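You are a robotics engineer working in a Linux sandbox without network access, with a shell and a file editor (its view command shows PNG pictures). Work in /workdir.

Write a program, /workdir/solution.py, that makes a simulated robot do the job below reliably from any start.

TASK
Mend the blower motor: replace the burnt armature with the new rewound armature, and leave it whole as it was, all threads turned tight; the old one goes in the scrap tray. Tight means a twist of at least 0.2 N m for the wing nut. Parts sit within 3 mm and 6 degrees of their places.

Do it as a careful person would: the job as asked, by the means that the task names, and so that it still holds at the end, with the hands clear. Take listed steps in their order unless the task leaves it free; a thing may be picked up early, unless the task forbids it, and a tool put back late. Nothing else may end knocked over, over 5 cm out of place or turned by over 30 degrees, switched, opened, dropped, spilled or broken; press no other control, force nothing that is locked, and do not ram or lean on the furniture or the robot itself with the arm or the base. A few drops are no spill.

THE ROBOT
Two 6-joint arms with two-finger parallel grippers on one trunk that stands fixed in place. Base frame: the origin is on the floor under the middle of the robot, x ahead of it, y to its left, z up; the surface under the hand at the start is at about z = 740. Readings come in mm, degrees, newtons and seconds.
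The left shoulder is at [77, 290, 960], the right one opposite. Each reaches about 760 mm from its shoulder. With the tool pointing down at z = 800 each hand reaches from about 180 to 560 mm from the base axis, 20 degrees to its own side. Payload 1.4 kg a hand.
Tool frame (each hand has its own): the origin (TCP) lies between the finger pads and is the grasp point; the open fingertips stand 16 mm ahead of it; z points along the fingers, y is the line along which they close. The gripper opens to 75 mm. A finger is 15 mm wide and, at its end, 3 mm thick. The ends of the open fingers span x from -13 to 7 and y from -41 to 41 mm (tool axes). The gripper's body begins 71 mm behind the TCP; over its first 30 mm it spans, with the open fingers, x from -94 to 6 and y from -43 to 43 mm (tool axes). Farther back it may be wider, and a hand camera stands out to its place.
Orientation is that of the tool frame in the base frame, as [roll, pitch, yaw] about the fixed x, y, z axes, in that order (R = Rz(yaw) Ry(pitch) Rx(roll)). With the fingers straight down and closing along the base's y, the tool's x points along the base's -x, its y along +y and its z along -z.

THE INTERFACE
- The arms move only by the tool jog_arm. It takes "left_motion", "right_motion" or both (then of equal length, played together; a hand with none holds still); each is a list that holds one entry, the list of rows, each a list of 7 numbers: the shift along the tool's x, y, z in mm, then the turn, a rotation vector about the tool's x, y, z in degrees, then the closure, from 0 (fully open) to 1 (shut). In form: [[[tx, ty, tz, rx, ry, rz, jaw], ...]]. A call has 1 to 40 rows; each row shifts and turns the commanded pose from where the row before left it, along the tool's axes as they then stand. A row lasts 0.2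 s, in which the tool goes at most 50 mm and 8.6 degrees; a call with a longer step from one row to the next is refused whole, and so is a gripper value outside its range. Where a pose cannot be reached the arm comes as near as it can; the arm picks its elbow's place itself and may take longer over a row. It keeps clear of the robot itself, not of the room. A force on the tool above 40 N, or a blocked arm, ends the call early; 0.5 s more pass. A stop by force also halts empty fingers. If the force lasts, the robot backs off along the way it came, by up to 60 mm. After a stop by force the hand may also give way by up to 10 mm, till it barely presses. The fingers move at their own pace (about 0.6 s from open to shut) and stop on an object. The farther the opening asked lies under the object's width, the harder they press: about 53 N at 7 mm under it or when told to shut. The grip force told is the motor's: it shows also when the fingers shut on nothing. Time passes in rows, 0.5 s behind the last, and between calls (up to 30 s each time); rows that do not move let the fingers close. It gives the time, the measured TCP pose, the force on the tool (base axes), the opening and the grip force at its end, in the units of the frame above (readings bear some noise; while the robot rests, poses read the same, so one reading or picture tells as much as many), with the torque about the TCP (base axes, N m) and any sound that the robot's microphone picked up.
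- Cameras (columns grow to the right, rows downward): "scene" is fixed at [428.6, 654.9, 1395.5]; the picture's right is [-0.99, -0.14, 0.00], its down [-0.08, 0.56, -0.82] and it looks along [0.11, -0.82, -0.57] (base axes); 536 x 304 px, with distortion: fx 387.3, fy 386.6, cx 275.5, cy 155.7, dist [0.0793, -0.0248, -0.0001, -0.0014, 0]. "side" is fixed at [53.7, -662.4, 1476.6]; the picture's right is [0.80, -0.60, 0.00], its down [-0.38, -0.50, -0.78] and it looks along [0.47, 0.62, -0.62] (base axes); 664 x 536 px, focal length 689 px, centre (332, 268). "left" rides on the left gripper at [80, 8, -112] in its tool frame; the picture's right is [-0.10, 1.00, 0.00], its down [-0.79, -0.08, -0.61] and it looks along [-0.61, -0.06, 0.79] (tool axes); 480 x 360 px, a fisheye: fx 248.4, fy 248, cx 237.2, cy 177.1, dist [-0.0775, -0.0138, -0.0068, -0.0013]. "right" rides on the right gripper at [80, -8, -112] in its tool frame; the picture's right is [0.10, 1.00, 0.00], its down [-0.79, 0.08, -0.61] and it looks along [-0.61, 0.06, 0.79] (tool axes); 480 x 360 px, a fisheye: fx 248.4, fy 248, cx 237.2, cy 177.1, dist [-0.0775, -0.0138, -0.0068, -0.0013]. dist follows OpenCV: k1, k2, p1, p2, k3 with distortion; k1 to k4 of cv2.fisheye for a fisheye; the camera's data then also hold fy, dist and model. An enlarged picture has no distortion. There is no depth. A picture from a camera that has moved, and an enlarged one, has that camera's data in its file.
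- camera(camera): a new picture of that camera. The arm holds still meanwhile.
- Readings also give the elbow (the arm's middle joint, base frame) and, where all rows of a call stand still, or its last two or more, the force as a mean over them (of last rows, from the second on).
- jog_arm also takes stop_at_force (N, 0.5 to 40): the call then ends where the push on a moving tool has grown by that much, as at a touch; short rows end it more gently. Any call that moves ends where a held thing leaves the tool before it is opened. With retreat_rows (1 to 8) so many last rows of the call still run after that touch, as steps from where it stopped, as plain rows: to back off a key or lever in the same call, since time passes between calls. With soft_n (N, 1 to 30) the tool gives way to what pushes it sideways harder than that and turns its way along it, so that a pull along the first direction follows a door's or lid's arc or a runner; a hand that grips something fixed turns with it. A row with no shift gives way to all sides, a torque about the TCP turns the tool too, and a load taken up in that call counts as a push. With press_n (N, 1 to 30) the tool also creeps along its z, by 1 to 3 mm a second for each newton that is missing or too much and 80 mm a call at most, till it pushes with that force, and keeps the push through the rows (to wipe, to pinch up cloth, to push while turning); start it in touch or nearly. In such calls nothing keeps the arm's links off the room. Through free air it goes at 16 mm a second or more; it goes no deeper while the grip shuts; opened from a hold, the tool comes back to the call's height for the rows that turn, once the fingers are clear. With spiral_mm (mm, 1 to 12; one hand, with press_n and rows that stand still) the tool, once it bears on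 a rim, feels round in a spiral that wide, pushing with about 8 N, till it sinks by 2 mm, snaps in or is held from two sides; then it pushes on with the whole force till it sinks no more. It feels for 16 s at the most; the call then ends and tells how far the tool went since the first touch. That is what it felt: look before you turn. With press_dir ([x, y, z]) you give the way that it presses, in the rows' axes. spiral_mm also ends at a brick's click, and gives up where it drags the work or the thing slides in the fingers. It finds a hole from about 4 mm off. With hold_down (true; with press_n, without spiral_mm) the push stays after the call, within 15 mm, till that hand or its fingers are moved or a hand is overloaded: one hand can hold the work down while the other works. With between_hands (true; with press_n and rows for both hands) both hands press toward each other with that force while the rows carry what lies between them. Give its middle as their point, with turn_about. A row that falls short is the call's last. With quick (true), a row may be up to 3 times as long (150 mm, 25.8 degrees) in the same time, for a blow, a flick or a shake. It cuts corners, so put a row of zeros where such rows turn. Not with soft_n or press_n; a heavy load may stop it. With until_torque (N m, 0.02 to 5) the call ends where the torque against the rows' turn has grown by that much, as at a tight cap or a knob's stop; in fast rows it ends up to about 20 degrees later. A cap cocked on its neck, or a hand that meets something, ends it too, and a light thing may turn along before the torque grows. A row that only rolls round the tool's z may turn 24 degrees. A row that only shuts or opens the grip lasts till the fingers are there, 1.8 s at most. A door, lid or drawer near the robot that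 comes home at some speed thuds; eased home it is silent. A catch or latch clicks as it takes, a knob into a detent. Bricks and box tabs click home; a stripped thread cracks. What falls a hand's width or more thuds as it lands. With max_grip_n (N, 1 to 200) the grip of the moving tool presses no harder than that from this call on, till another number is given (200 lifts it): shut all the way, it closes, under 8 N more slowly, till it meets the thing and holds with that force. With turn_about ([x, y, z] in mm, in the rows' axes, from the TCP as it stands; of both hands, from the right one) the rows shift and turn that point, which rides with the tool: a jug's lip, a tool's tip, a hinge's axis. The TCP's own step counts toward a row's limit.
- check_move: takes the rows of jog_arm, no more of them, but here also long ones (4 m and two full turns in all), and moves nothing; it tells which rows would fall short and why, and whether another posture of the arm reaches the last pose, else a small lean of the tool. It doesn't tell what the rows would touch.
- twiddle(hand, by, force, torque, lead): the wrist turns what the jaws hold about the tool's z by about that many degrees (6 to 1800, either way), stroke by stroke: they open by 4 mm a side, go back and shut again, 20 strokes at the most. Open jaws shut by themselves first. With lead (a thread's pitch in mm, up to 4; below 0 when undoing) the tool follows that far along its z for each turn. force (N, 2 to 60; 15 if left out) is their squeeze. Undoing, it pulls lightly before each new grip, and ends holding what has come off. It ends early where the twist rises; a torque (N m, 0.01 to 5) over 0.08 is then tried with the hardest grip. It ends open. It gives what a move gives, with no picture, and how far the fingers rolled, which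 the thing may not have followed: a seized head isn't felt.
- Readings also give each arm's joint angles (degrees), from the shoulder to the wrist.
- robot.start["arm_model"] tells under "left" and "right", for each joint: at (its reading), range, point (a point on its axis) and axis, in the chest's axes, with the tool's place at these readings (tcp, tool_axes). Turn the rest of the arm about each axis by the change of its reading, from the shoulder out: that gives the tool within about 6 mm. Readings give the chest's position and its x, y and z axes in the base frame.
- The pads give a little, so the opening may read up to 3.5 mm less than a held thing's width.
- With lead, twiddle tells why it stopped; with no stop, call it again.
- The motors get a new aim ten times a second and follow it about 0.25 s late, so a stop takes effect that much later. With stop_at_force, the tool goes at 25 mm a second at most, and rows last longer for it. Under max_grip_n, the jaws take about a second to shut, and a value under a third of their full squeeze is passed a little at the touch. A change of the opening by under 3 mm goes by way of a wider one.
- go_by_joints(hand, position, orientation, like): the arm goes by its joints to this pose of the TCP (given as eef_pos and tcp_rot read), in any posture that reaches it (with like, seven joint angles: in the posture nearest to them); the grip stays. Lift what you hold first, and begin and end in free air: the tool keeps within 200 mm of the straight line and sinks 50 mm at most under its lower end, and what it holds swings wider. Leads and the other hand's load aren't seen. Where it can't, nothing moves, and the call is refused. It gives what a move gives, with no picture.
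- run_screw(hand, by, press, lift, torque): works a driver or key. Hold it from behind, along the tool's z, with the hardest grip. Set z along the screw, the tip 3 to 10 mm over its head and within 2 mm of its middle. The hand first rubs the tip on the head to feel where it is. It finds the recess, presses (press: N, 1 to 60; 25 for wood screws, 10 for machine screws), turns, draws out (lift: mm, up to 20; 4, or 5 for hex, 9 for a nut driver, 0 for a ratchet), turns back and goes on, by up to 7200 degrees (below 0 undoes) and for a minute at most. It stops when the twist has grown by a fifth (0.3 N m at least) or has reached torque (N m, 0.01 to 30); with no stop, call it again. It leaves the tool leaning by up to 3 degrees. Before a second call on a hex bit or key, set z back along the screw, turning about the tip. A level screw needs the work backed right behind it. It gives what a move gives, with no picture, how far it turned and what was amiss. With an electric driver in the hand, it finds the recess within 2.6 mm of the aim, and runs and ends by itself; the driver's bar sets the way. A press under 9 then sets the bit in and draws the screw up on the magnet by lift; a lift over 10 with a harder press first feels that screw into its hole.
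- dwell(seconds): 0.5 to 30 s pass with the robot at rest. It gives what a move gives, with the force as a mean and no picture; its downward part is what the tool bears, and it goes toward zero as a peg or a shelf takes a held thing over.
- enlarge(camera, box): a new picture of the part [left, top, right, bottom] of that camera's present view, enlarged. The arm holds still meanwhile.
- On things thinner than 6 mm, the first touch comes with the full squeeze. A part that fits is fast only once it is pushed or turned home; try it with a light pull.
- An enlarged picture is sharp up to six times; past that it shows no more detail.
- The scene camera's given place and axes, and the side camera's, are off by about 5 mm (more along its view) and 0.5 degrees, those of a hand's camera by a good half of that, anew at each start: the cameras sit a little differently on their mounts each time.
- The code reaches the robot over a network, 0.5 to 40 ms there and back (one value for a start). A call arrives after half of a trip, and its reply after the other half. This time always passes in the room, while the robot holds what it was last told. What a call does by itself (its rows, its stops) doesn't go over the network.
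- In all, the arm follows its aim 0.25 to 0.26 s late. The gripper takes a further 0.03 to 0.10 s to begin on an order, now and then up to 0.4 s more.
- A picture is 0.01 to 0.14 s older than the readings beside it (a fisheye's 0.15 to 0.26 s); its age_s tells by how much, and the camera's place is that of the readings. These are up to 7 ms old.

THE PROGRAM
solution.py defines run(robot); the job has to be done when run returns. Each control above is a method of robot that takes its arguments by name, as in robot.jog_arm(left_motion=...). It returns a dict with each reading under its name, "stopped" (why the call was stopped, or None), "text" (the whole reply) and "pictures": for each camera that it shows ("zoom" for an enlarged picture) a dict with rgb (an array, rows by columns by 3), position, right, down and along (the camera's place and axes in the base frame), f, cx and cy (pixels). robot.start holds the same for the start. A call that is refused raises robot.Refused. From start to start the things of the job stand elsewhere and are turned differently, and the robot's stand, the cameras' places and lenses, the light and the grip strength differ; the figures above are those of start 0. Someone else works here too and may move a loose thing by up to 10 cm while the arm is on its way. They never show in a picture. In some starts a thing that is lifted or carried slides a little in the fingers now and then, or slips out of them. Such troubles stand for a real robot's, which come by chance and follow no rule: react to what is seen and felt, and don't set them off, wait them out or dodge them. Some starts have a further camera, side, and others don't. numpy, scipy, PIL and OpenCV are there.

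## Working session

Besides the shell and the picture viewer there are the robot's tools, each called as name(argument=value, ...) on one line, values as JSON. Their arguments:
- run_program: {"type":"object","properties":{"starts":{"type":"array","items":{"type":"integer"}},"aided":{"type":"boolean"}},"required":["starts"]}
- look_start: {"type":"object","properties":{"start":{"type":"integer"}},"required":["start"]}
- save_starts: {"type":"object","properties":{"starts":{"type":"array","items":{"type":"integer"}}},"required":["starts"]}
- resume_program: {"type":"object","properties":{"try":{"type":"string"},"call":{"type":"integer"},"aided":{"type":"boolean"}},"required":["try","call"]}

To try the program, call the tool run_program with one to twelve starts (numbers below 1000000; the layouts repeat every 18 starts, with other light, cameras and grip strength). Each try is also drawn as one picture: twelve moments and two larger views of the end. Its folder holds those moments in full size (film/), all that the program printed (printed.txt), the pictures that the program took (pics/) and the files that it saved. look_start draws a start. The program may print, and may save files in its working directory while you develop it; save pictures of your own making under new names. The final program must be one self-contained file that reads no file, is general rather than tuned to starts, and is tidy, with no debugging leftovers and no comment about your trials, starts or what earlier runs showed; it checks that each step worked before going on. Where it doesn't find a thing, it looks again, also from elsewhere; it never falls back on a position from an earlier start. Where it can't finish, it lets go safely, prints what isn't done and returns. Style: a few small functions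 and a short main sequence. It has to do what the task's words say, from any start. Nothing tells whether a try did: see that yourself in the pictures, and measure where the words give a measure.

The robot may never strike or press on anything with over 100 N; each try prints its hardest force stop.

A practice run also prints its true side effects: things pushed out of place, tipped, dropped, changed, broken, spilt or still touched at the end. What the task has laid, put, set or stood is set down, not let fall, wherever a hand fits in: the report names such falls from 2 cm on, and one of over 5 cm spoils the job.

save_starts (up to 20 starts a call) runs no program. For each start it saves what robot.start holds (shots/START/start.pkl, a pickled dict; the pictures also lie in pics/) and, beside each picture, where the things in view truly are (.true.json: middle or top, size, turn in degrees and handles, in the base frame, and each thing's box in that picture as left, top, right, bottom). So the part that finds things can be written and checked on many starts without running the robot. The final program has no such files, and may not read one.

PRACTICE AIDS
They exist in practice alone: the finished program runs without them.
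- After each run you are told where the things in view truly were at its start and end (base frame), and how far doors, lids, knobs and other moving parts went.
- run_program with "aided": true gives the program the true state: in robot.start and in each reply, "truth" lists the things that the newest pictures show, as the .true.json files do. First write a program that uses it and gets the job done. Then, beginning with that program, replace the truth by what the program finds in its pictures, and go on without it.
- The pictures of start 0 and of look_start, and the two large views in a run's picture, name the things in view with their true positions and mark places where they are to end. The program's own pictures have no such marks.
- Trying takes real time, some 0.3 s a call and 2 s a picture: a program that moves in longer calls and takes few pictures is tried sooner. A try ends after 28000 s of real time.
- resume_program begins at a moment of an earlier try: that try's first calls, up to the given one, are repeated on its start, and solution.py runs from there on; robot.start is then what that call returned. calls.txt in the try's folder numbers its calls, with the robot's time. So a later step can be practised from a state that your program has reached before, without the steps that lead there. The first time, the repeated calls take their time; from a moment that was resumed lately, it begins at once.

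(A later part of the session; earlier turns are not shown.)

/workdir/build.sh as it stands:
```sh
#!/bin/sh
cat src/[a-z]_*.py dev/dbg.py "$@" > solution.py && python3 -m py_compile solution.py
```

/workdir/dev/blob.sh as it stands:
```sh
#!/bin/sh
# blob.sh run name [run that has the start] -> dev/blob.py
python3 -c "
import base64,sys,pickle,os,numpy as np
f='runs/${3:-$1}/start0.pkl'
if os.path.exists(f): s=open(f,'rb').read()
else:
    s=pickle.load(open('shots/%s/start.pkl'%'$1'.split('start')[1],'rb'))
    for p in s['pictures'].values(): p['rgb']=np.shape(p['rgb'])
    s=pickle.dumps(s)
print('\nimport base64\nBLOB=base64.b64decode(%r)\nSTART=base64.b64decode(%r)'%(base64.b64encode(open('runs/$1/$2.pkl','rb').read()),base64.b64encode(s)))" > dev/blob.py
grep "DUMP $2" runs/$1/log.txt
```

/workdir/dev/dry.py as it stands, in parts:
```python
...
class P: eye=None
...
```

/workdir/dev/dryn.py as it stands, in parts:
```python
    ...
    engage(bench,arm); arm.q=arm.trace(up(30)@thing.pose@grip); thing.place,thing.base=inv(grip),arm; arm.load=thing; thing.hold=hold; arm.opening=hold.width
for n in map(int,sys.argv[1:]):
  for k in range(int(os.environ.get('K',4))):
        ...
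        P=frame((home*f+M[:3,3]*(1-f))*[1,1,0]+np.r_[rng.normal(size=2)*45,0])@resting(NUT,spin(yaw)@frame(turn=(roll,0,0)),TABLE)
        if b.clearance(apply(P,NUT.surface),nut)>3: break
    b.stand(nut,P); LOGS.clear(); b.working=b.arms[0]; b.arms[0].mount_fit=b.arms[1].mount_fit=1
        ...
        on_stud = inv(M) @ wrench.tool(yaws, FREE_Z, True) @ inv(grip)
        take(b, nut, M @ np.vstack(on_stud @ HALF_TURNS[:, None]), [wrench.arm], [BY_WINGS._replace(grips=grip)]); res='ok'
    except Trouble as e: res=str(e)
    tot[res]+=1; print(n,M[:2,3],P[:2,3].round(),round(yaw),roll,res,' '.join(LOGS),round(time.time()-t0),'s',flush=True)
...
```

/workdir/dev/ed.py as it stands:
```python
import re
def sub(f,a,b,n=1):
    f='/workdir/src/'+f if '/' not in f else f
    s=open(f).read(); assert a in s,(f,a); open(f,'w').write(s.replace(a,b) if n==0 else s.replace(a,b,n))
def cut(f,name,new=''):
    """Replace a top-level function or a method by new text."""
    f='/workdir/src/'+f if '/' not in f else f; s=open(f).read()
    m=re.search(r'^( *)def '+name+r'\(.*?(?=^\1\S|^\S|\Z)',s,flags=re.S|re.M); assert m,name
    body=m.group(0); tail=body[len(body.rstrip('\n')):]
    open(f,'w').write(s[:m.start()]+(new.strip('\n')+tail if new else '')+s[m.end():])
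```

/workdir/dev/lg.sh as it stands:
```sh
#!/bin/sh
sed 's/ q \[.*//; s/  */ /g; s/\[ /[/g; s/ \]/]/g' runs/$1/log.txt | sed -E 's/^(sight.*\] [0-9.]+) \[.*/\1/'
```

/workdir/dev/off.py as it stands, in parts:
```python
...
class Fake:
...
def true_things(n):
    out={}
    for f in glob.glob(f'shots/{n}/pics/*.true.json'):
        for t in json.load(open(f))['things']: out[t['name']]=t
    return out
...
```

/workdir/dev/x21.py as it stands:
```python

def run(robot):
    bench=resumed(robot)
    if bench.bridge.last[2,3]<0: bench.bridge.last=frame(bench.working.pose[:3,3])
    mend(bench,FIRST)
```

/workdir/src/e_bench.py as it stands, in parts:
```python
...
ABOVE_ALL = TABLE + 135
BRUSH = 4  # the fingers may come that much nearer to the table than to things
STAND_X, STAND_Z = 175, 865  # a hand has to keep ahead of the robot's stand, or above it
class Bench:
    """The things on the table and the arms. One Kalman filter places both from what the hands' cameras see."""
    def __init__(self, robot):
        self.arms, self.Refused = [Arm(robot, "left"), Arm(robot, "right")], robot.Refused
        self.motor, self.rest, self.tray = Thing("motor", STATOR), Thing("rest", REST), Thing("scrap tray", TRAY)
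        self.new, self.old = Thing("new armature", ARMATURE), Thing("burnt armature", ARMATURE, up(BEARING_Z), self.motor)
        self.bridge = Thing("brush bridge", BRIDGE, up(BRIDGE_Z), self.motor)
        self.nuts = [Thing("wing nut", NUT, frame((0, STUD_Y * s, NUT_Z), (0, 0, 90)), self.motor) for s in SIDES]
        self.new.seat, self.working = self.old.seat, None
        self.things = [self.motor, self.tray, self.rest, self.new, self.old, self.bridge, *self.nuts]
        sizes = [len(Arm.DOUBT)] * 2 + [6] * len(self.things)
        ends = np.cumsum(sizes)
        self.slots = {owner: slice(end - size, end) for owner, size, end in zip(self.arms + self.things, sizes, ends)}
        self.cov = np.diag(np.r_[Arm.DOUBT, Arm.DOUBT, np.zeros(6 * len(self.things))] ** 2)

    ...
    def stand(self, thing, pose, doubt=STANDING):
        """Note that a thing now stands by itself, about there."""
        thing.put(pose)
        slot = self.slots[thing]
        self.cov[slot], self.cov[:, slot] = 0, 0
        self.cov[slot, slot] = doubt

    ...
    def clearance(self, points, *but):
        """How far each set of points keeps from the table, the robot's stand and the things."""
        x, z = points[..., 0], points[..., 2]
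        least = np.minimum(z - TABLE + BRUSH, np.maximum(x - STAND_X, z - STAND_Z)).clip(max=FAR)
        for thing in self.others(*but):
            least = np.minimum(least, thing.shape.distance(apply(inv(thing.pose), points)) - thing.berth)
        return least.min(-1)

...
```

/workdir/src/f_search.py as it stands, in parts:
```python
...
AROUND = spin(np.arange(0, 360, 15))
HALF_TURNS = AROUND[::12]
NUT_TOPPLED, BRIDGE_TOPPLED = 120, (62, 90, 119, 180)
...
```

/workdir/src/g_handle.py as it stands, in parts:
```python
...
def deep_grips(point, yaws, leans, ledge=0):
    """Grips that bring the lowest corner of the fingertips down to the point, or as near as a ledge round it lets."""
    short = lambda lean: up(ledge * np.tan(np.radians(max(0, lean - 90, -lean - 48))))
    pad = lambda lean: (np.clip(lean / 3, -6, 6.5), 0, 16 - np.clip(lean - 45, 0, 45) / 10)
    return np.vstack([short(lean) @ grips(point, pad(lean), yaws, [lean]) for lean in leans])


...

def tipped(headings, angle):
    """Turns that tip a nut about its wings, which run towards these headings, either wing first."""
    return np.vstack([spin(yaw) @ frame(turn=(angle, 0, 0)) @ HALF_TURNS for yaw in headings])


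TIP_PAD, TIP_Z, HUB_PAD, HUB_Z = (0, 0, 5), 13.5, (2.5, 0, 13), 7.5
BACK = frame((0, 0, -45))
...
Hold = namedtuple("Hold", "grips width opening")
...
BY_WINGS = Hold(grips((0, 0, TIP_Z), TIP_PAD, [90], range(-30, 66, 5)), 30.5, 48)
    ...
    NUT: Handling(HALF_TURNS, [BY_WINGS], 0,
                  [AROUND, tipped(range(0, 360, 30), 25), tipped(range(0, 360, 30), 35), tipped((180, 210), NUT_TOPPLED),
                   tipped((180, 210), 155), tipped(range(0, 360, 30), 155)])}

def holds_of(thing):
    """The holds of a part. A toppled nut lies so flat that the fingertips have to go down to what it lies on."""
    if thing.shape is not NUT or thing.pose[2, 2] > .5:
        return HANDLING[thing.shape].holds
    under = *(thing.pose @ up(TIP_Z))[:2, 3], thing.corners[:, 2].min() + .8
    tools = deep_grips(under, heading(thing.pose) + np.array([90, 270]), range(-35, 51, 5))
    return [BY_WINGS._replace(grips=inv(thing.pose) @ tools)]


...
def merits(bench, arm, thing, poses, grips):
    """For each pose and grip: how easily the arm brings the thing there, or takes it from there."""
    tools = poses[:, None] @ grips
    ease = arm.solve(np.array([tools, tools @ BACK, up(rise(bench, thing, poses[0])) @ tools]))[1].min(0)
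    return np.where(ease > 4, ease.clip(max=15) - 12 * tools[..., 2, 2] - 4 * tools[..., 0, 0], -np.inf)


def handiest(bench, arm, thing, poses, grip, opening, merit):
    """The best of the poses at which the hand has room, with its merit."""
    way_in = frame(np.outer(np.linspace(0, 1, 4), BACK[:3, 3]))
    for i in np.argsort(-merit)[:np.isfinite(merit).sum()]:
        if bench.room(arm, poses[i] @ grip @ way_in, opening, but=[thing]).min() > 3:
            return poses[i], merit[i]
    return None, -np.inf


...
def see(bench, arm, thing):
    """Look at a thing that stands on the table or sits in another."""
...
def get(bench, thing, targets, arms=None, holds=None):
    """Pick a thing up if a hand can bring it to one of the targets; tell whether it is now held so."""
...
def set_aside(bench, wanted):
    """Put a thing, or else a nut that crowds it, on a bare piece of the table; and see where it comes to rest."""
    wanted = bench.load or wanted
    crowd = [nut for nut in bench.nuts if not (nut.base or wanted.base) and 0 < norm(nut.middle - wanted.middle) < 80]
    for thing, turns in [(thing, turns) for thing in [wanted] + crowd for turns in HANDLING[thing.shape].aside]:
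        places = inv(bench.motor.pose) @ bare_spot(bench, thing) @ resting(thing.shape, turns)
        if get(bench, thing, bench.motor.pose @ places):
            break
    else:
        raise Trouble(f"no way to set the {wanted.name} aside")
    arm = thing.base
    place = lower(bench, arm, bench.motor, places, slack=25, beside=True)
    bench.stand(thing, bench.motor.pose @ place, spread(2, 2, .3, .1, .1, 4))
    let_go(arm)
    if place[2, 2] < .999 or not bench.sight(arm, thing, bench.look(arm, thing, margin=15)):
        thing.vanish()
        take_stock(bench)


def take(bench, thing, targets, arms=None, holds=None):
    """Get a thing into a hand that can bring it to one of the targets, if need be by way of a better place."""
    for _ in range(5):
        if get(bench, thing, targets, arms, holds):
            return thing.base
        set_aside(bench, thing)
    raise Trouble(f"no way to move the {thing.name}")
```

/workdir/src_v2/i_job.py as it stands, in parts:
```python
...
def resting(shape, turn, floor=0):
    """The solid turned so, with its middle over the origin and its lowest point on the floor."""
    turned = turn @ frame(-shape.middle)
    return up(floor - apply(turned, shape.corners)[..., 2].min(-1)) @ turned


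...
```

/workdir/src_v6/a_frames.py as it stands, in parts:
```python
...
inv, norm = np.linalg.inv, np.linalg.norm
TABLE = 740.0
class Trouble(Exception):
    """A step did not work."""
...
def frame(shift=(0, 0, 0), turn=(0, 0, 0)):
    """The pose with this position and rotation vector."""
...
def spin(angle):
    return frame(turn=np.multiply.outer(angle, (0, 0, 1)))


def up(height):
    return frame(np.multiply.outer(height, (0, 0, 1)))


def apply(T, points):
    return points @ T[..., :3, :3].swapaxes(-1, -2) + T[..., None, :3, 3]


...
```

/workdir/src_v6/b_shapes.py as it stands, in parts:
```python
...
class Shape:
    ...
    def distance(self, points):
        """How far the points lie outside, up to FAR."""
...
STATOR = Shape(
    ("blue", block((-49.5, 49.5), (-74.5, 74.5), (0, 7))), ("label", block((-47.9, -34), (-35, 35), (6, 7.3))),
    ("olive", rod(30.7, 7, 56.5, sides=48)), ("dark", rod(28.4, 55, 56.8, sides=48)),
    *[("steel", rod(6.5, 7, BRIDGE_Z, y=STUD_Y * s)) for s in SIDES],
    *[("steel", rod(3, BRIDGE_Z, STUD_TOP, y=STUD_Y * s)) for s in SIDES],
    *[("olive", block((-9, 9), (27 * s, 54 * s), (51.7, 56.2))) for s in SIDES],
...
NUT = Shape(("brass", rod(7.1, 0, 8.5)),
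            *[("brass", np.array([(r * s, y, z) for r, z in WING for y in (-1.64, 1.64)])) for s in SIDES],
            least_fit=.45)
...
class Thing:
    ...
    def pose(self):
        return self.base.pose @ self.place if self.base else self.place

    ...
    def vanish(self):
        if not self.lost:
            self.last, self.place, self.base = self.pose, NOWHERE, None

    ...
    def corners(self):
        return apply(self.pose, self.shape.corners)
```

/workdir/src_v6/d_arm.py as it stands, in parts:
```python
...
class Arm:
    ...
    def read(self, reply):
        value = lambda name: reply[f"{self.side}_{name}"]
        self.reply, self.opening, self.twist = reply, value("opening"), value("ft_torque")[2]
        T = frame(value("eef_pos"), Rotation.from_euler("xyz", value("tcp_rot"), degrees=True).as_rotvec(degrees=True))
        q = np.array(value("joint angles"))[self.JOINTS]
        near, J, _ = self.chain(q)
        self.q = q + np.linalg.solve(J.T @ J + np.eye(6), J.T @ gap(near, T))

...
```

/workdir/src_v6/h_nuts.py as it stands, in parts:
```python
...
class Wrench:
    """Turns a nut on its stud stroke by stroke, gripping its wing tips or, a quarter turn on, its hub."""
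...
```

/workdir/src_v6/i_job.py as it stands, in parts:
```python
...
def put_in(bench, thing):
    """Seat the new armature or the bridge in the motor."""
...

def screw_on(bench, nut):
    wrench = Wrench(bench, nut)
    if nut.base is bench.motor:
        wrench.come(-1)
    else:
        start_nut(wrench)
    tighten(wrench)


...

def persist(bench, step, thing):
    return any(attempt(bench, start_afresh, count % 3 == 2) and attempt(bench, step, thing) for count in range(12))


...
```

```bash
cd /workdir; export PYTHONPATH=$PYTHONPATH:dev OMP_NUM_THREADS=1 OPENBLAS_NUM_THREADS=1; sed -n 550,558p runs/055_start108/calls.txt | cut -c1-120; grep -n -B4 "DUMP step6" runs/055_start108/log.txt | cut -c1-150; K=3 R=[120] python3 dev/dryn.py 0 1 3 7 11 | cut -c1-200; sh dev/blob.sh 055_start108 step6 054_start108; echo "FIRST=6" >> dev/blob.py; ./build.sh dev/blob.py dev/x21.py
```

```text
550 913.0 s jog_arm
551 917.1 s jog_arm
552 918.6 s jog_arm
553 921.4 s jog_arm
554 922.4 s dwell
555 922.4 s enlarge
556 925.3 s jog_arm
557 933.8 s jog_arm
558 935.3 s jog_arm
194-#551 917s down at [505.11  70.9  842.92] [-0.34 -0.54  0.22 -0.05 -0.28 -0.04] F [-0.2, -0.1, 3.4] M [0.14, 0.01, 0.0] o 28.3 52.5 q [ 24  52  60 
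195-#552 919s opened at [504.83  70.89 843.41]  F [-0.8, 0.0, 0.0] M [0.02, 0.03, -0.01] o 48.3 0.1 q [ 24  52  60  60  67 -63] b [-0.17 -0.17 -0.25  
196-sight motor [-0.18  0.1  -0.    0.02  0.02  0.05] 0.93 [0.49 0.49 0.49 0.13 0.12 0.13]
197-refine brush bridge [-0.05  0.37  0.2   0.21 -0.02  0.1 ] 0.94 place [-0.05  0.37 91.2   0.21 -0.02  0.1 ]
198:DUMP step6.pkl 555
0 [497.  70.] [422.  90.] 113 120 no way to set the wing nut aside l1 n1 14 s
0 [497.  70.] [337.  59.] 16 120 ok r70 r70 n0 ->35>0@[370.  50.] l25 l25 n0 6 s
0 [497.  70.] [413.  27.] 42 120 ok r115 r115 n0 ->120>120@[374.  43.] l70 l70 n0 ->35>0@[370.  50.] l25 n0 11 s
1 [547. 220.] [401. 200.] 67 120 ok l120 n0 ->120>120@[410. 192.] l85 n0 ->35>0@[410. 200.] l20 n0 9 s
1 [547. 220.] [457. 216.] -131 120 ok l70 n0 ->35>0@[410. 200.] l20 n0 5 s
1 [547. 220.] [450. 275.] -5 120 ok l40 n1 l85 n0 ->35>0@[410. 280.] l20 n0 12 s
3 [447. 170.] [462. 400.] -39 120 ok l75 n0 ->35>0@[390. 310.] l5 n0 6 s
3 [447. 170.] [347. 267.] -18 120 ok l85 n0 ->35>0@[390. 310.] l15 n0 l5 n0 7 s
3 [447. 170.] [522. 173.] -34 120 no way to set the wing nut aside  7 s
7 [497. 120.] [372.  61.] 11 120 ok r70 r70 n0 ->35>0@[370. 100.] l15 l15 n0 5 s
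7 [497. 120.] [319.  33.] 140 120 ok l75 n0 ->35>0@[370. 100.] l15 n0 5 s
7 [497. 120.] [354.  49.] 109 120 ok r135 r135 n0 ->120>120@[370.  92.] l85 l85 n0 ->35>0@[370. 100.] l15 n0 9 s
11 [447. 270.] [360. 447.] -21 120 ok l70 n0 ->35>0@[390. 410.] l5 n0 6 s
11 [447. 270.] [368. 300.] 140 120 no way to set the wing nut aside  9 s
11 [447. 270.] [400. 447.] -31 120 ok l70 n0 ->35>0@[390. 410.] l5 n0 6 s
Counter({'ok': 12, 'no way to set the wing nut aside': 3})
DUMP step6.pkl 555
```

resume_program(try="055_start108", call=555)

```text
start 108: the program ran to its end; ended at 1755 s after 464 calls; force stops 1, the hardest at 40 N; side effects: none; picture: runs/056_start108/film.png
truly, at the start (base frame, mm): rewound armature middle [634.0, 115.0, 796.0], turned 174.0 degrees; brush bridge middle [497.0, 70.0, 831.0], turned -90.0 degrees; wing nut middle [497.0, 116.0, 848.0], turned -90.0 degrees; wing nut middle [497.0, 24.0, 848.0], turned -90.0 degrees; burnt armature middle [497.0, 70.0, 806.0], turned -90.0 degrees; scrap top [515.0, -350.0, 744.0], turned -90.0 degrees
truly, at the end (base frame, mm): rewound armature middle [497.0, 70.0, 806.0], turned 162.0 degrees; brush bridge middle [341.0, 297.0, 756.0], turned -15.0 degrees; wing nut middle [497.0, 116.0, 848.0], turned -81.0 degrees; wing nut middle [497.0, 24.0, 848.0], turned 88.0 degrees; burnt armature middle [534.0, -335.0, 767.0], turned -19.0 degrees; scrap top [515.0, -350.0, 744.0], turned -90.0 degrees; scrap tray middle [515.0, -350.0, 755.0], turned -90.0 degrees
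Trouble: left arm: stopped in row 3 (left hand): the force on the tool passed its limit at 40 N (the readings are from after the stop); the commanded pose is now the measured one.
The motor is mended.
```

```bash
cd /workdir; sh dev/lg.sh 056_start108 | head -90 | cut -c1-200
```

```text
travel left [380. 90. 990.] level [891. 891.] spare 1.7 [-2.73 40.]
 !! 557 jog_arm ['stopped in row 3 (left hand): the force on the tool passed its limit at 40 N (the readings are from after the stop); the commanded pose is now the measured one']
#558 925s STOPPED stopped in row 3 (left hand): the force on the tool passed its limit at 40 N (the readings are from after the stop); the commanded pose is now the measured one at [550.78 80.81 820.7
TROUBLE 558 left arm: stopped in row 3 (left hand): the force on the tool passed its limit at 40 N (the readings are from after the stop); the commanded pose is now the measured one
DUMP trouble558.pkl 558
travel left [380. 90. 990.] level [891. 891.] spare 2.0 [-2.9 40.]
sight motor [-0.42 -0.86 0.34 0.14 0.07 -0.1] 0.86
sight rest [0.23 -0.11 0.17 0.02 0.08 -0.] 0.81
sight wing nut [-0.06 0.12 -0.34 -0. -0.03 -0.01] 0.71
sight wing nut [0.02 -0.01 -0. -0. -0. -0.] 0.0
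refine wing nut [-1.95 3.83 -11.03 -3.93 -2.29 -32.73] 0.13 place [0. 46. 102. 0. 0. 90.]
refine wing nut [-2.64 -0.49 -16.56 -1.5 -4.44 36.91] 0.21 place [0. 46. 102. 0. 0. 120.]
refine wing nut [-2.63 0.22 -16.69 -1.01 -4.34 21.77] 0.2 place [0. 46. 102. 0. 0. 150.]
refine wing nut [-1.83 -1.3 -11.74 1.23 -3.9 4.13] 0.17 place [0. 46. 102. 0. 0. 180.]
refine wing nut [-2.37 -2.22 -16.41 1.84 -3.27 -4.74] 0.24 place [0. 46. 102. -0. -0. -150.]
refine wing nut [-0.72 -4.29 -7.95 -1.87 -1.95 -51.78] 0.27 place [0. 46. 102. -0. -0. -120.]
hunches wing nut [[344, 136], [356, 312]] [0.19 0.27]
 turns [(32, 0.83), (56, 0.75), (20, 0.69), (45, 0.68), (44, 0.68)] in view True True
sight wing nut [1.47 2.31 -1.1 -0.62 0.49 0.02] 0.77
sight wing nut [0.29 -0.01 -0.89 0.03 0.02 0.01] 0.78
found wing nut [343.16 135.94 747.02] [-0.86 0.51 0.02] -120.0
wrench left 25 90 -30.0 11
plan wing nut None
plan wing nut None
plan wing nut None
plan wing nut None
plan wing nut None
plan wing nut ('left', np.float64(29.0), 'lean', 155, 30.5)
travel left [337.38 72.9 798.64] level [891. 891.] spare 1.7 [40. 14.33]
sight wing nut [-1.62 -1.64 2.26 -1.26 -0.9 -0.06] 0.82
sight wing nut [0.81 -0.27 -0.13 0.03 -0.08 0.09] 0.62
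#582 976s at grip at [356.5 74.45 759.58] [0.19 0.14 1.63 -0.09 0.1 -0.2] F [-0.8, 0.0, 0.7] M [0.03, -0.03, -0.02] o 47.9 0.0
#583 977s shut at [356.4 74.54 759.57] [0.09 0.24 1.62 -0. 0.13 -0.33] F [-0.8, 0.8, -0.4] M [-0.05, -0.04, 0.01] o 30.4 53.1
#584 979s lifted at [355.37 74.3 776.73] [-1.02 -0.24 -2.84 0.23 0.21 -0.16] F [-0.6, 0.2, -0.1] M [-0.04, -0.06, -0.02] o 30.4 53.2
refine wing nut [0.41 0.29 0.17 0.1 -0.26 0.09] 0.84 place [-0.33 -0.26 2.08 18.02 20.33 88.39]
lower wing nut tool z [-0.03 -0. -1.] y [0.86 0.5 -0.03] axis [-0.21 0.37 -0.91]
travel left [372. 46.39 778.62] level [895. 894.] spare 2.0 [21.3 23.99]
sight motor [-1.07 0.77 -1.39 0.71 0.4 -0.06] 0.84
refine wing nut [0.27 -0.65 -0.76 0.5 0.16 -0.04] 0.96 place [-1. -0.33 2.85 18.33 20.83 88.35]
 aim [2.29 -1.97 19.96 -0.13 -0.5 -0.11]
#592 998s down at [370.85 46.99 759.72] [-0.87 -0.08 0.36 -0. -0.21 -0.13] F [-0.7, 0.3, 4.8] M [0.03, 0.0, 0.0] o 30.4 52.7
#593 1000s opened at [370.85 46.79 760.81] F [-1.4, 2.6, 0.6] M [0.0, -0.02, 0.01] o 48.6 0.0
travel left [380. 90. 990.] level [891. 891.] spare 9.7 [29.72 40.]
sight motor [1.62 1.25 0.14 0.25 0.09 0.1] 0.85
sight rest [0.29 -0.01 0.1 0.01 0.15 0.01] 0.81
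sight wing nut [-0.28 -0.42 -0.51 -0.16 -0.21 0.02] 0.77
refine wing nut [-3.09 -1.66 -15.76 -0.04 -2.33 30.65] 0.28 place [0. -46. 102. 0. 0. 90.]
refine wing nut [-2.34 -2.44 -9.88 1.99 -2.47 10.64] 0.47 place [-2.32 -48.4 92.1 -1.49 -3.73 130.59]
refine wing nut [-1.75 -3.24 -5.52 0.29 -3.01 -9.02] 0.63 place [-1.74 -49.21 96.46 -3.64 -1.39 140.93]
refine wing nut [-2.56 0.03 -15.7 -0.43 -1.44 -9.44] 0.15 place [0. -46. 102. 0. 0. 180.]
refine wing nut [-2.64 -3.06 -10.72 -0.28 -0.17 -28.03] 0 place [0. -46. 102. -0. -0. -150.]
refine wing nut [-1.79 -3.27 -3.43 1.13 -0.56 0.51] 0.21 place [0. -46. 102. -0. -0. -120.]
hunches wing nut [[356, 312], [376, 40]] [0.28 0.18]
 turns [(31, 0.82), (43, 0.73), (42, 0.71), (19, 0.68), (55, 0.67)] in view True True
sight wing nut [5.46 0.45 -0.77 0.15 1.61 -0.42] 0.81
sight wing nut [0.68 -1.42 -0.39 0.39 0.22 0.01] 0.82
found wing nut [373.99 42.39 747.18] [-0.49 0.87 -0.03] -151.0
plan wing nut None
plan wing nut None
plan wing nut ('left', np.float64(25.7), 'lean', 51, 30.5)
travel left [354.85 76.35 791.81] level [891. 891.] spare 6.8 [40. 26.76]
sight wing nut [-2.02 -3.75 3.8 2.21 0.3 -0.6] 0.79
sight wing nut [0.32 0.15 -0.11 0.11 -0.04 -0.04] 0.75
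#620 1052s at grip at [369.55 50.25 759.29] [1.06 -0.2 1.34 -0.33 -0.13 0.08] F [-0.5, 1.3, 1.2] M [-0.02, -0.03, -0.03] o 48.6 0.0
#621 1053s shut at [369.93 49.76 759.7] [1.44 -0.68 1.76 -0.42 -0.28 0.05] F [-0.9, -0.1, -0.1] M [-0.01, 0.03, -0.01] o 30.4 53.0
#622 1055s lifted at [370.52 48.89 780.12] [0.59 -0.88 0.42 -0.04 -0.05 -0.12] F [0.0, 0.7, -1.6] M [0.0, -0.02, 0.0] o 30.4 52.6
refine wing nut [0.6 0.81 0.19 0.08 -0.22 0.31] 0.88 place [-5.54 0.11 19.91 -95.51 98. -45.87]
lower wing nut tool z [-0.23 -0.37 -0.9] y [-0.85 0.52 0.01] axis [-0.21 -0.37 0.91]
travel left [373.98 65.65 783.31] level [1069. 1073.] spare -3.8 [25.11 15.95]
sight motor [1.63 -0.21 0.61 -0.44 0.24 0.55] 0.92
refine wing nut [0.13 0.19 -2.11 0.13 0.03 0.17] 0.92 place [-6.69 0.11 21.7 -95.3 98.13 -46.03]
 aim [-0.38 1.47 18.7 0.48 -0.23 -0.08]
#631 1078s down at [375.49 64.63 766.23] [1.63 -0.85 0.81 -0.72 -0.08 -0.14] F [-1.9, 1.6, 3.0] M [0.04, 0.01, 0.03] o 30.4 53.2
#632 1080s opened at [375.4 65.02 766.5] F [0.6, 0.0, -0.9] M [-0.01, 0.01, -0.01] o 48.3 0.1
travel left [380. 90. 990.] level [891. 891.] spare 0.0 [15.08 40.]
sight motor [0.82 1.91 -1.05 -0.01 0.16 -0.06] 0.85
sight rest [0.16 0. 0.16 -0.01 0.09 -0.01] 0.83
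sight wing nut [-0.22 -0.12 -0.55 -0.04 -0.16 0.01] 0.79
refine wing nut [-1.7 -3.71 -3.22 1.52 -0.26 38.38] 0.31 place [0. -46. 102. 0. 0. 90.]
refine wing nut [-2.07 -2.01 -9.57 0.11 -1.91 14.93] 0.32 place [0. -46. 102. 0. 0. 120.]
refine wing nut [-1.9 -3.31 -5.88 1.08 -1.03 -9.06] 0.6 place [-1.89 -49.28 96.1 -0.87 -1.71 140.92]
refine wing nut [-1.83 -3.49 -4.74 0.15 -0.95 -2.99] 0.63 place [-1.82 -49.47 97.24 -1.45 -0.25 177.]
refine wing nut [-2.79 -1.04 -14.93 1.36 -4.6 -16.34] 0.13 place [0. -46. 102. -0. -0. -150.]
refine wing nut [-1.52 -1.5 -5.65 2.59 -2.56 -7.07] 0.14 place [0. -46. 102. -0. -0. -120.]
hunches wing nut [[356, 312], [372, 64]] [0.27 0.15]
 turns [(0, 0.8), (5, 0.78), (11, 0.71), (4, 0.49), (6, 0.42)] in view True True
sight wing nut [-1.4 0.28 -0.65 0.08 0.02 -0.51] 0.77
sight wing nut [0.25 -0.38 -0.59 0.06 0.01 -0.] 0.76
found wing nut [374.58 64.79 748.72] [0. -0. 1.] -30.0
plan wing nut ('left', np.float64(25.2), 'lean', 25, 30.5)
```

View /workdir/runs/056_start108/film.png

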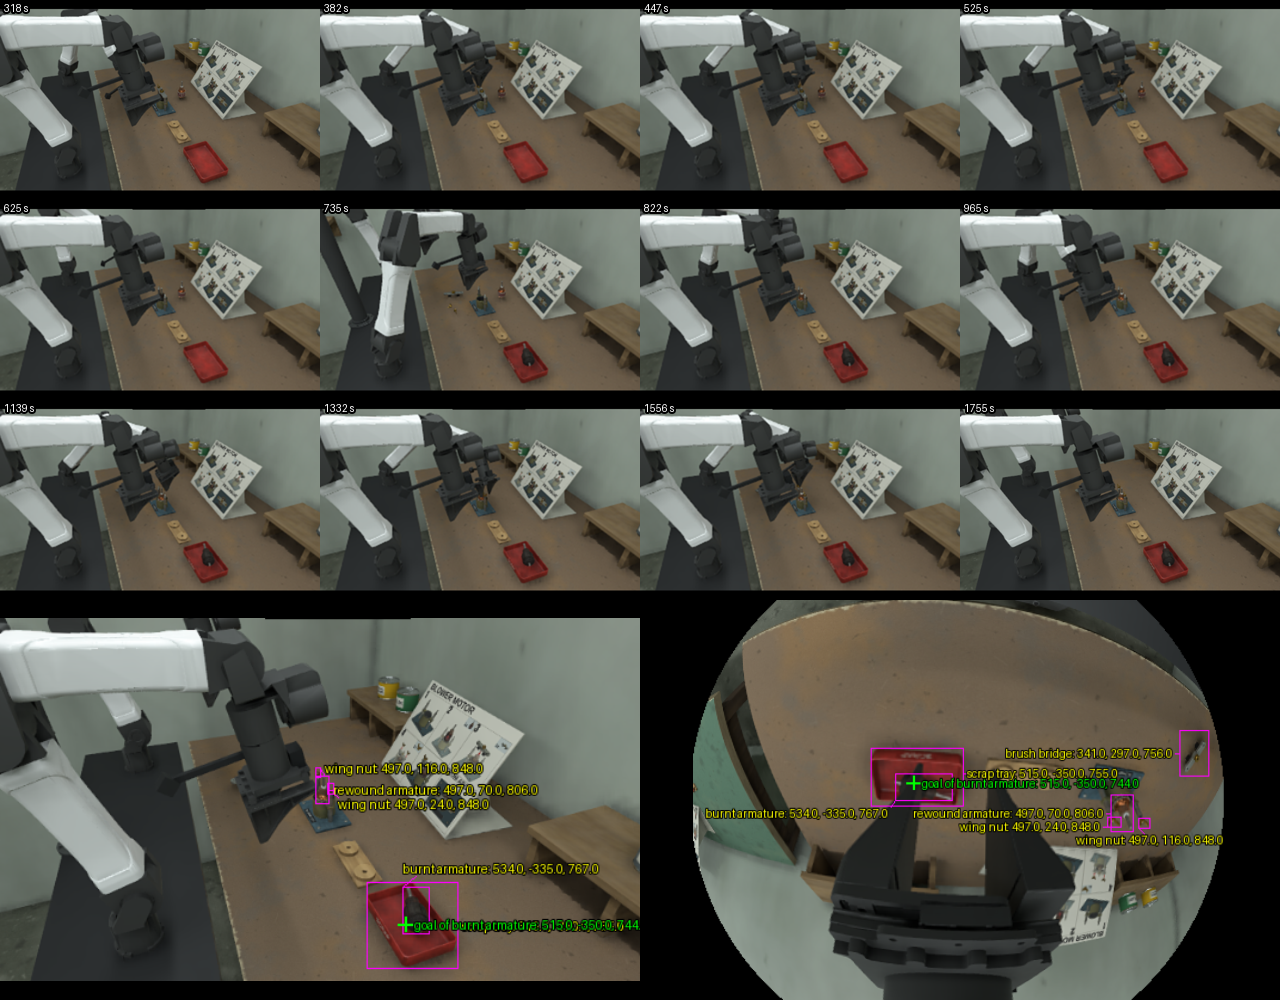

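```bash
cd /workdir; export PYTHONPATH=$PYTHONPATH:dev OMP_NUM_THREADS=1 OPENBLAS_NUM_THREADS=1; python3 - <<'E'
from ed import *
sub('src/i_job.py','''def screw_on(bench, nut):
    wrench = Wrench(bench, nut)
''','''def screw_on(bench, nut):
    """Run a wing nut down tight, once the bridge is seen to be in place."""
    if bench.bridge.base is not bench.motor:
        put_in(bench, bench.bridge)
    see(bench, bench.working, bench.bridge)
    wrench = Wrench(bench, nut)
''')
s=open('dev/dryn.py').read()
open('/tmp/why.py','w').write(s[:s.index('for n in map(int')]+'''
for n,xy,yaw,roll in [(0,(429,93),113,180),(1,(480,289),-39,180),(8,(425,267),-127,180),(11,(354,381),-74,180),(11,(398,366),-105,180),(0,(422,90),113,120),(3,(522,173),-34,120),(11,(368,300),140,120)]:
    r=Fake(n); t=true_things(n); b=Bench(r); M=frame((*t["brush bridge"]["centre"][:2],TABLE)); N=dict(pics=0,calls=0,rows=0)
    b.stand(b.motor,M); b.stand(b.rest,M@frame((-2,-220,0))); b.stand(b.tray,M@frame((18,-420,0))); b.new.place,b.new.base=b.new.seat,b.motor
    b.old.vanish(); b.nuts[1].vanish(); nut=b.nuts[0]
    b.stand(nut,frame((*xy,0))@resting(NUT,spin(yaw)@frame(turn=(roll,0,0)),TABLE))
    under = *(nut.pose @ up(TIP_Z))[:2, 3], nut.corners[:, 2].min() + .8
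    print(n,M[:2,3],xy,yaw,roll)
    way_in = frame(np.outer(np.linspace(0, 1, 4), BACK[:3, 3]))
    for op in (48,40):
      for dy in (90,270):
        leans=np.arange(-60,71,10); tools=deep_grips(under,[yaw+dy],leans)
        for a in b.arms:
            m=merits(b,a,nut,nut.pose[None],inv(nut.pose)@tools)[0]
            room=np.array([b.room(a,T@way_in,op,but=[nut]).min() for T in tools])
            if np.isfinite(m).any(): print('   ',op,dy,a.side,' '.join(f'{l}:{r:.0f}' for l,r,k in zip(leans,room,m) if np.isfinite(k)))
''')
E
python3 /tmp/why.py
```

```text
0 [497.  70.] (429, 93) 113 180
    48 90 left -50:-22 -40:-2
    48 270 left -10:-17 0:-16 10:-10 20:-8 30:-2 40:1 50:3 60:-22 70:-48
    48 270 right 20:-8 30:-2 40:1 50:3 60:-22 70:-48
    40 90 left -50:-22 -40:-2
    40 270 left -10:-16 0:-11 10:-9 20:-4 30:-3 40:2 50:3 60:-22 70:-48
    40 270 right 20:-4 30:-3 40:2 50:3 60:-22 70:-48
1 [547. 220.] (480, 289) -39 180
    48 90 left -20:-2 -10:-2 0:-1 10:-2 20:-2 30:-1 40:-1 50:-0 60:-22 70:-48
    48 90 right 70:-48
    48 270 left -50:-22 -40:-2
    40 90 left -20:-0 -10:-1 0:-1 10:-2 20:-2 30:-2 40:-1 50:-1 60:-22 70:-48
    40 90 right 70:-48
    40 270 left -50:-22 -40:-2
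8 [497. 270.] (425, 267) -127 180
    48 90 left -20:-24 -10:-18 0:-17 10:-10 20:-10 30:-2 40:1 50:3 60:-22 70:-48
    40 90 left -20:-20 -10:-17 0:-11 10:-8 20:-7 30:-2 40:2 50:3 60:-22 70:-48
11 [447. 270.] (354, 381) -74 180
    48 90 left -30:5 -20:5 -10:4 0:5 10:4 20:5 30:-1 40:-24
    40 90 left -30:5 -20:5 -10:4 0:5 10:4 20:5 30:-1 40:-24
11 [447. 270.] (398, 366) -105 180
    48 90 left -20:-5 -10:-5 0:-4 10:-5 20:-2 30:-0 40:2 50:3 60:-22
    40 90 left -20:-6 -10:-5 0:-5 10:-4 20:-3 30:-0 40:1 50:1 60:-22
0 [497.  70.] (422, 90) 113 120
    48 90 left -50:-22 -40:-2
    48 270 left -20:-21 -10:-18 0:-14 10:-10 20:-9 30:-2 40:3 50:4 60:-22 70:-48
    48 270 right 20:-9 30:-2 40:3 50:4 60:-22 70:-48
    40 90 left -50:-22 -40:-2
    40 270 left -20:-18 -10:-17 0:-11 10:-7 20:-5 30:-3 40:5 50:4 60:-22 70:-48
    40 270 right 20:-5 30:-3 40:5 50:4 60:-22 70:-48
3 [447. 170.] (522, 173) -34 120
    48 90 left -10:-3 0:-1 10:-0 20:-3 30:-6 40:-11 50:-14 60:-22 70:-48
    48 90 right 50:-14 60:-22 70:-48
    48 270 left -60:-40 -50:-22 -40:-12 -30:-9 -20:-8 -10:-9 0:-9 10:-5 20:-4
    40 90 left -10:-1 0:1 10:3 20:-3 30:-6 40:-9 50:-11 60:-22 70:-48
    40 90 right 50:-11 60:-22 70:-48
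    40 270 left -60:-40 -50:-22 -40:-9 -30:-8 -20:-5 -10:-7 0:-7 10:-5 20:-4
11 [447. 270.] (368, 300) 140 120
    48 90 left -60:-40 -50:-22 -40:-2 -30:0
    48 270 left -30:-4 -20:-4 -10:-4 0:-4 10:-4 20:-2 30:-2 40:2 50:3 60:-22 70:-48
    48 270 right 50:3 60:-22 70:-48
    40 90 left -60:-40 -50:-22 -40:-2 -30:2
    40 270 left -30:-4 -20:-4 -10:-4 0:-4 10:-4 20:-1 30:1 40:4 50:4 60:-22 70:-48
    40 270 right 50:4 60:-22 70:-48
```

```bash
cd /workdir; export PYTHONPATH=$PYTHONPATH:dev OMP_NUM_THREADS=1 OPENBLAS_NUM_THREADS=1; python3 - <<'E'
from ed import *
sub('src/g_handle.py','''but=[thing]).min() > 3:''','''but=[thing]).min() > bench.leeway:''')
sub('src/g_handle.py','''    else:
        raise Trouble(f"no way to set the {wanted.name} aside")''','''    else:
        bench.leeway = SCANT_LEEWAY
        raise Trouble(f"no way to set the {wanted.name} aside")''')
sub('src/g_handle.py','''return [BY_WINGS._replace(grips=inv(thing.pose) @ tools)]''','''return [Hold(inv(thing.pose) @ tools, BY_WINGS.width, 42)]''')
sub('src/g_handle.py','''                  [AROUND, tipped(range(0, 360, 30), 25), tipped(range(0, 360, 30), 35), tipped((180, 210), NUT_TOPPLED),
                   tipped((180, 210), 155), tipped(range(0, 360, 30), 155)])}''','''                  [AROUND, tipped(25), tipped(35), tipped(NUT_TOPPLED, (180, 210)), tipped(155, (180, 210)),
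                   tipped(NUT_TOPPLED), tipped(155)])}''')
sub('src/g_handle.py','''def tipped(headings, angle):''','''def tipped(angle, headings=range(0, 360, 30)):''')
sub('src/e_bench.py','''BRUSH = 4 ''','''LEEWAY, SCANT_LEEWAY = 3, 1  # the least room round a gripping hand; and where no grip has that much
BRUSH = 4 ''')
sub('src/e_bench.py','''self.new.seat, self.working = self.old.seat, None''','''self.new.seat, self.working, self.leeway = self.old.seat, None, LEEWAY''')
sub('src/i_job.py','''def persist(bench, step, thing):
''','''def persist(bench, step, thing):
    bench.leeway = LEEWAY
''')
s=open('dev/dryn.py').read()
s=s.replace('''        take(b, nut, M @ np.vstack(on_stud @ HALF_TURNS[:, None]), [wrench.arm], [BY_WINGS._replace(grips=grip)]); res='ok'
''','''        go=lambda: take(b, nut, M @ np.vstack(on_stud @ HALF_TURNS[:, None]), [wrench.arm], [BY_WINGS._replace(grips=grip)])
        try: go()
        except Trouble: LOGS.append('|'); go()
        res='ok'
''').replace("if b.clearance(apply(P,NUT.surface),nut)>3: break","if 2<b.clearance(apply(P,NUT.surface)+(0,0,0),nut) and M[0,3]-P[0,3]>0 and 3<STATOR.distance(apply(inv(M)@P,NUT.surface)).min()<float(os.environ.get('NEAR',99)): break")
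open('dev/dryn.py','w').write(s)
E
K=4 NEAR=30 R=[120,120,180] timeout 560 python3 dev/dryn.py 0 1 3 7 11 | cut -c1-200
```

```text
0 [497.  70.] [402.  55.] 157 120 ok r140 r140 n0 ->120>120@[370.  42.] l70 l70 n0 ->35>0@[370.  50.] l25 n0 12 s
0 [497.  70.] [414.  28.] 53 120 ok r120 r120 n0 ->120>120@[374.  43.] l70 l70 n0 ->35>0@[370.  50.] l25 n0 11 s
0 [497.  70.] [409.  71.] -131 180 ok l130 n0 ->120>120@[374.  43.] l70 n0 ->35>0@[370.  50.] l25 n0 10 s
0 [497.  70.] [407.  51.] 178 180 ok r130 r130 n0 ->120>120@[374.  43.] l70 l70 n0 ->35>0@[370.  50.] l25 n0 12 s
1 [547. 220.] [477. 181.] -165 180 no way to set the wing nut aside | 17 s
1 [547. 220.] [472. 144.] 168 180 ok l170 n0 ->155>120@[414. 193.] l75 n0 ->35>0@[410. 200.] l20 n0 10 s
1 [547. 220.] [483. 232.] -120 120 ok l70 n0 ->35>0@[410. 200.] l20 n0 5 s
1 [547. 220.] [464. 188.] 173 120 ok l120 n0 ->120>120@[410. 192.] l85 n0 ->35>0@[410. 200.] l20 n0 10 s
3 [447. 170.] [360. 136.] 176 120 ok l115 n0 ->120>120@[390. 302.] l85 n0 ->35>0@[390. 310.] l5 n0 12 s
3 [447. 170.] [405. 279.] -157 180 ok l150 n0 ->155>120@[394. 303.] l75 n0 ->35>0@[390. 310.] l5 n0 15 s
3 [447. 170.] [372. 142.] 88 120 ok l155 n0 ->155>120@[390. 302.] l85 n0 ->35>0@[390. 310.] l5 n0 12 s
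3 [447. 170.] [360. 238.] 173 180 ok l165 n0 ->155>120@[390. 302.] l85 n0 ->35>0@[390. 310.] l5 n0 14 s
7 [497. 120.] [406.  82.] 156 120 ok r150 r150 n0 ->120>120@[370.  92.] l85 l85 n0 ->35>0@[370. 100.] l15 n0 13 s
7 [497. 120.] [416.  98.] -61 120 ok r70 r70 n0 ->35>0@[370. 100.] l15 l15 n0 7 s
7 [497. 120.] [422. 123.] -100 120 ok r70 r70 n0 ->35>0@[370. 100.] l15 l15 n0 7 s
7 [497. 120.] [415. 214.] 29 120 ok l150 n0 ->155>120@[370.  92.] l85 n0 ->35>0@[370. 100.] l15 n0 11 s
11 [447. 270.] [369. 349.] 149 180 ok l150 n0 ->155>120@[394. 403.] l85 n0 ->35>0@[390. 410.] l5 n0 12 s
11 [447. 270.] [427. 370.] 78 180 ok | l135 n0 ->155>120@[394. 403.] l85 n0 ->35>0@[390. 410.] l5 n0 22 s
11 [447. 270.] [366. 336.] 31 180 ok l150 n0 ->155>120@[394. 403.] l85 n0 ->35>0@[390. 410.] l5 n0 14 s
11 [447. 270.] [367. 373.] -156 120 ok l75 n0 ->35>0@[390. 410.] l5 n0 7 s
Counter({'ok': 19, 'no way to set the wing nut aside': 1})
```

```bash
cd /workdir; export PYTHONPATH=$PYTHONPATH:dev; rm -rf src_v7; cp -r src src_v7; cat dev/final.py; python3 dev/final.py; awk 'length>120{print FNR": "length": "$0}' solution.py
```

```text
"""Build the final solution.py from src: no debugging lines."""
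import glob,re,ast,collections
s=''.join(open(f).read() for f in sorted(glob.glob('/workdir/src/[a-z]_*.py')))
s=re.sub(r'^ *(self\.steady or )?(note|snap|state|dump|keep)\(.*\n','',s,flags=re.M)
assert 'def mend(bench, first=0):\n' in s and '])][first:]' in s
s=s.replace('def mend(bench, first=0):\n','def run(robot):\n    bench = Bench(robot)\n').replace('])][first:]','])]')
open('/workdir/solution.py','w').write(s)
t=ast.parse(s); used=collections.Counter(n.id for n in ast.walk(t) if isinstance(n,ast.Name) and isinstance(n.ctx,ast.Load))
used.update(n.attr for n in ast.walk(t) if isinstance(n,ast.Attribute) and isinstance(n.ctx,ast.Load))
defs={n.name for n in ast.walk(t) if isinstance(n,(ast.FunctionDef,ast.ClassDef))}|{n.id for n in ast.walk(t) if isinstance(n,ast.Name) and isinstance(n.ctx,ast.Store)}|{n.attr for n in ast.walk(t) if isinstance(n,ast.Attribute) and isinstance(n.ctx,ast.Store)}|{a.asname or a.name for n in ast.walk(t) if isinstance(n,(ast.Import,ast.ImportFrom)) for a in n.names}
print('unused',[d for d in defs if not used[d] and d not in('run','__init__','_')])
import builtins
args={a.arg for n in ast.walk(t) if isinstance(n,ast.arguments) for a in n.args+n.kwonlyargs+[x for x in (n.vararg,n.kwarg) if x]}|{n.name for n in ast.walk(t) if isinstance(n,ast.ExceptHandler)}
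print('undefined',{n.id for n in ast.walk(t) if isinstance(n,ast.Name)}-defs-args-set(dir(builtins)))
for f in ast.walk(t):
    if isinstance(f,ast.FunctionDef):
        load={n.id for n in ast.walk(f) if isinstance(n,ast.Name) and isinstance(n.ctx,ast.Load)}
        dead=({n.id for n in ast.walk(f) if isinstance(n,ast.Name) and isinstance(n.ctx,ast.Store)}|{a.arg for a in f.args.args})-load-{'_','self'}
        if dead: print('dead in',f.name,dead)
L=s.split('\n'); print(len(L),'lines; over 125:',[(i+1,len(l)) for i,l in enumerate(L) if len(l)>125])
unused []
undefined set()
1343 lines; over 125: []
196: 124:                                block((-32, -28), (s * (opening / 2 + 1), s * (opening / 2 + 4)), (-12,))])) for s in SIDES])
291: 121:         edges = cv2.Canny(*((strength * f(angle)).astype(np.int16) for f in (np.cos, np.sin)), 200, 400, L2gradient=True)
315: 125:         pixels = np.clip(picture.project(apply(about(pivot, draws @ root), points)).round(), 0, picture.size - 1).astype(int)
358: 121:         self.zero, self.range, points, axes = (np.array(model[k])[self.JOINTS] for k in ("at", "range", "point", "axis"))
405: 122:             step = np.linalg.solve(J.swapaxes(-1, -2) @ J + .01 * np.eye(6), J.swapaxes(-1, -2) @ miss[..., None])[..., 0]
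551: 122:         self.new, self.old = Thing("new armature", ARMATURE), Thing("burnt armature", ARMATURE, up(BEARING_Z), self.motor)
737: 123:     colour = 2 * np.log(cv2.remap(picture.smooth, picture.project(points).astype(np.float32), None, cv2.INTER_LINEAR) + .1)
880: 121:     ARMATURE: Handling(AROUND, [BY_SHAFT, BY_CORE, BY_SHAFT_BACKWARDS], 4, [AROUND, lying(range(0, 360, 45), (75, 90))]),
1190: 121:             self.nut.place, self.nut.base, self.nut.hold, arm.load = inv(before) @ self.nut.pose, arm, BY_WINGS, self.nut
```

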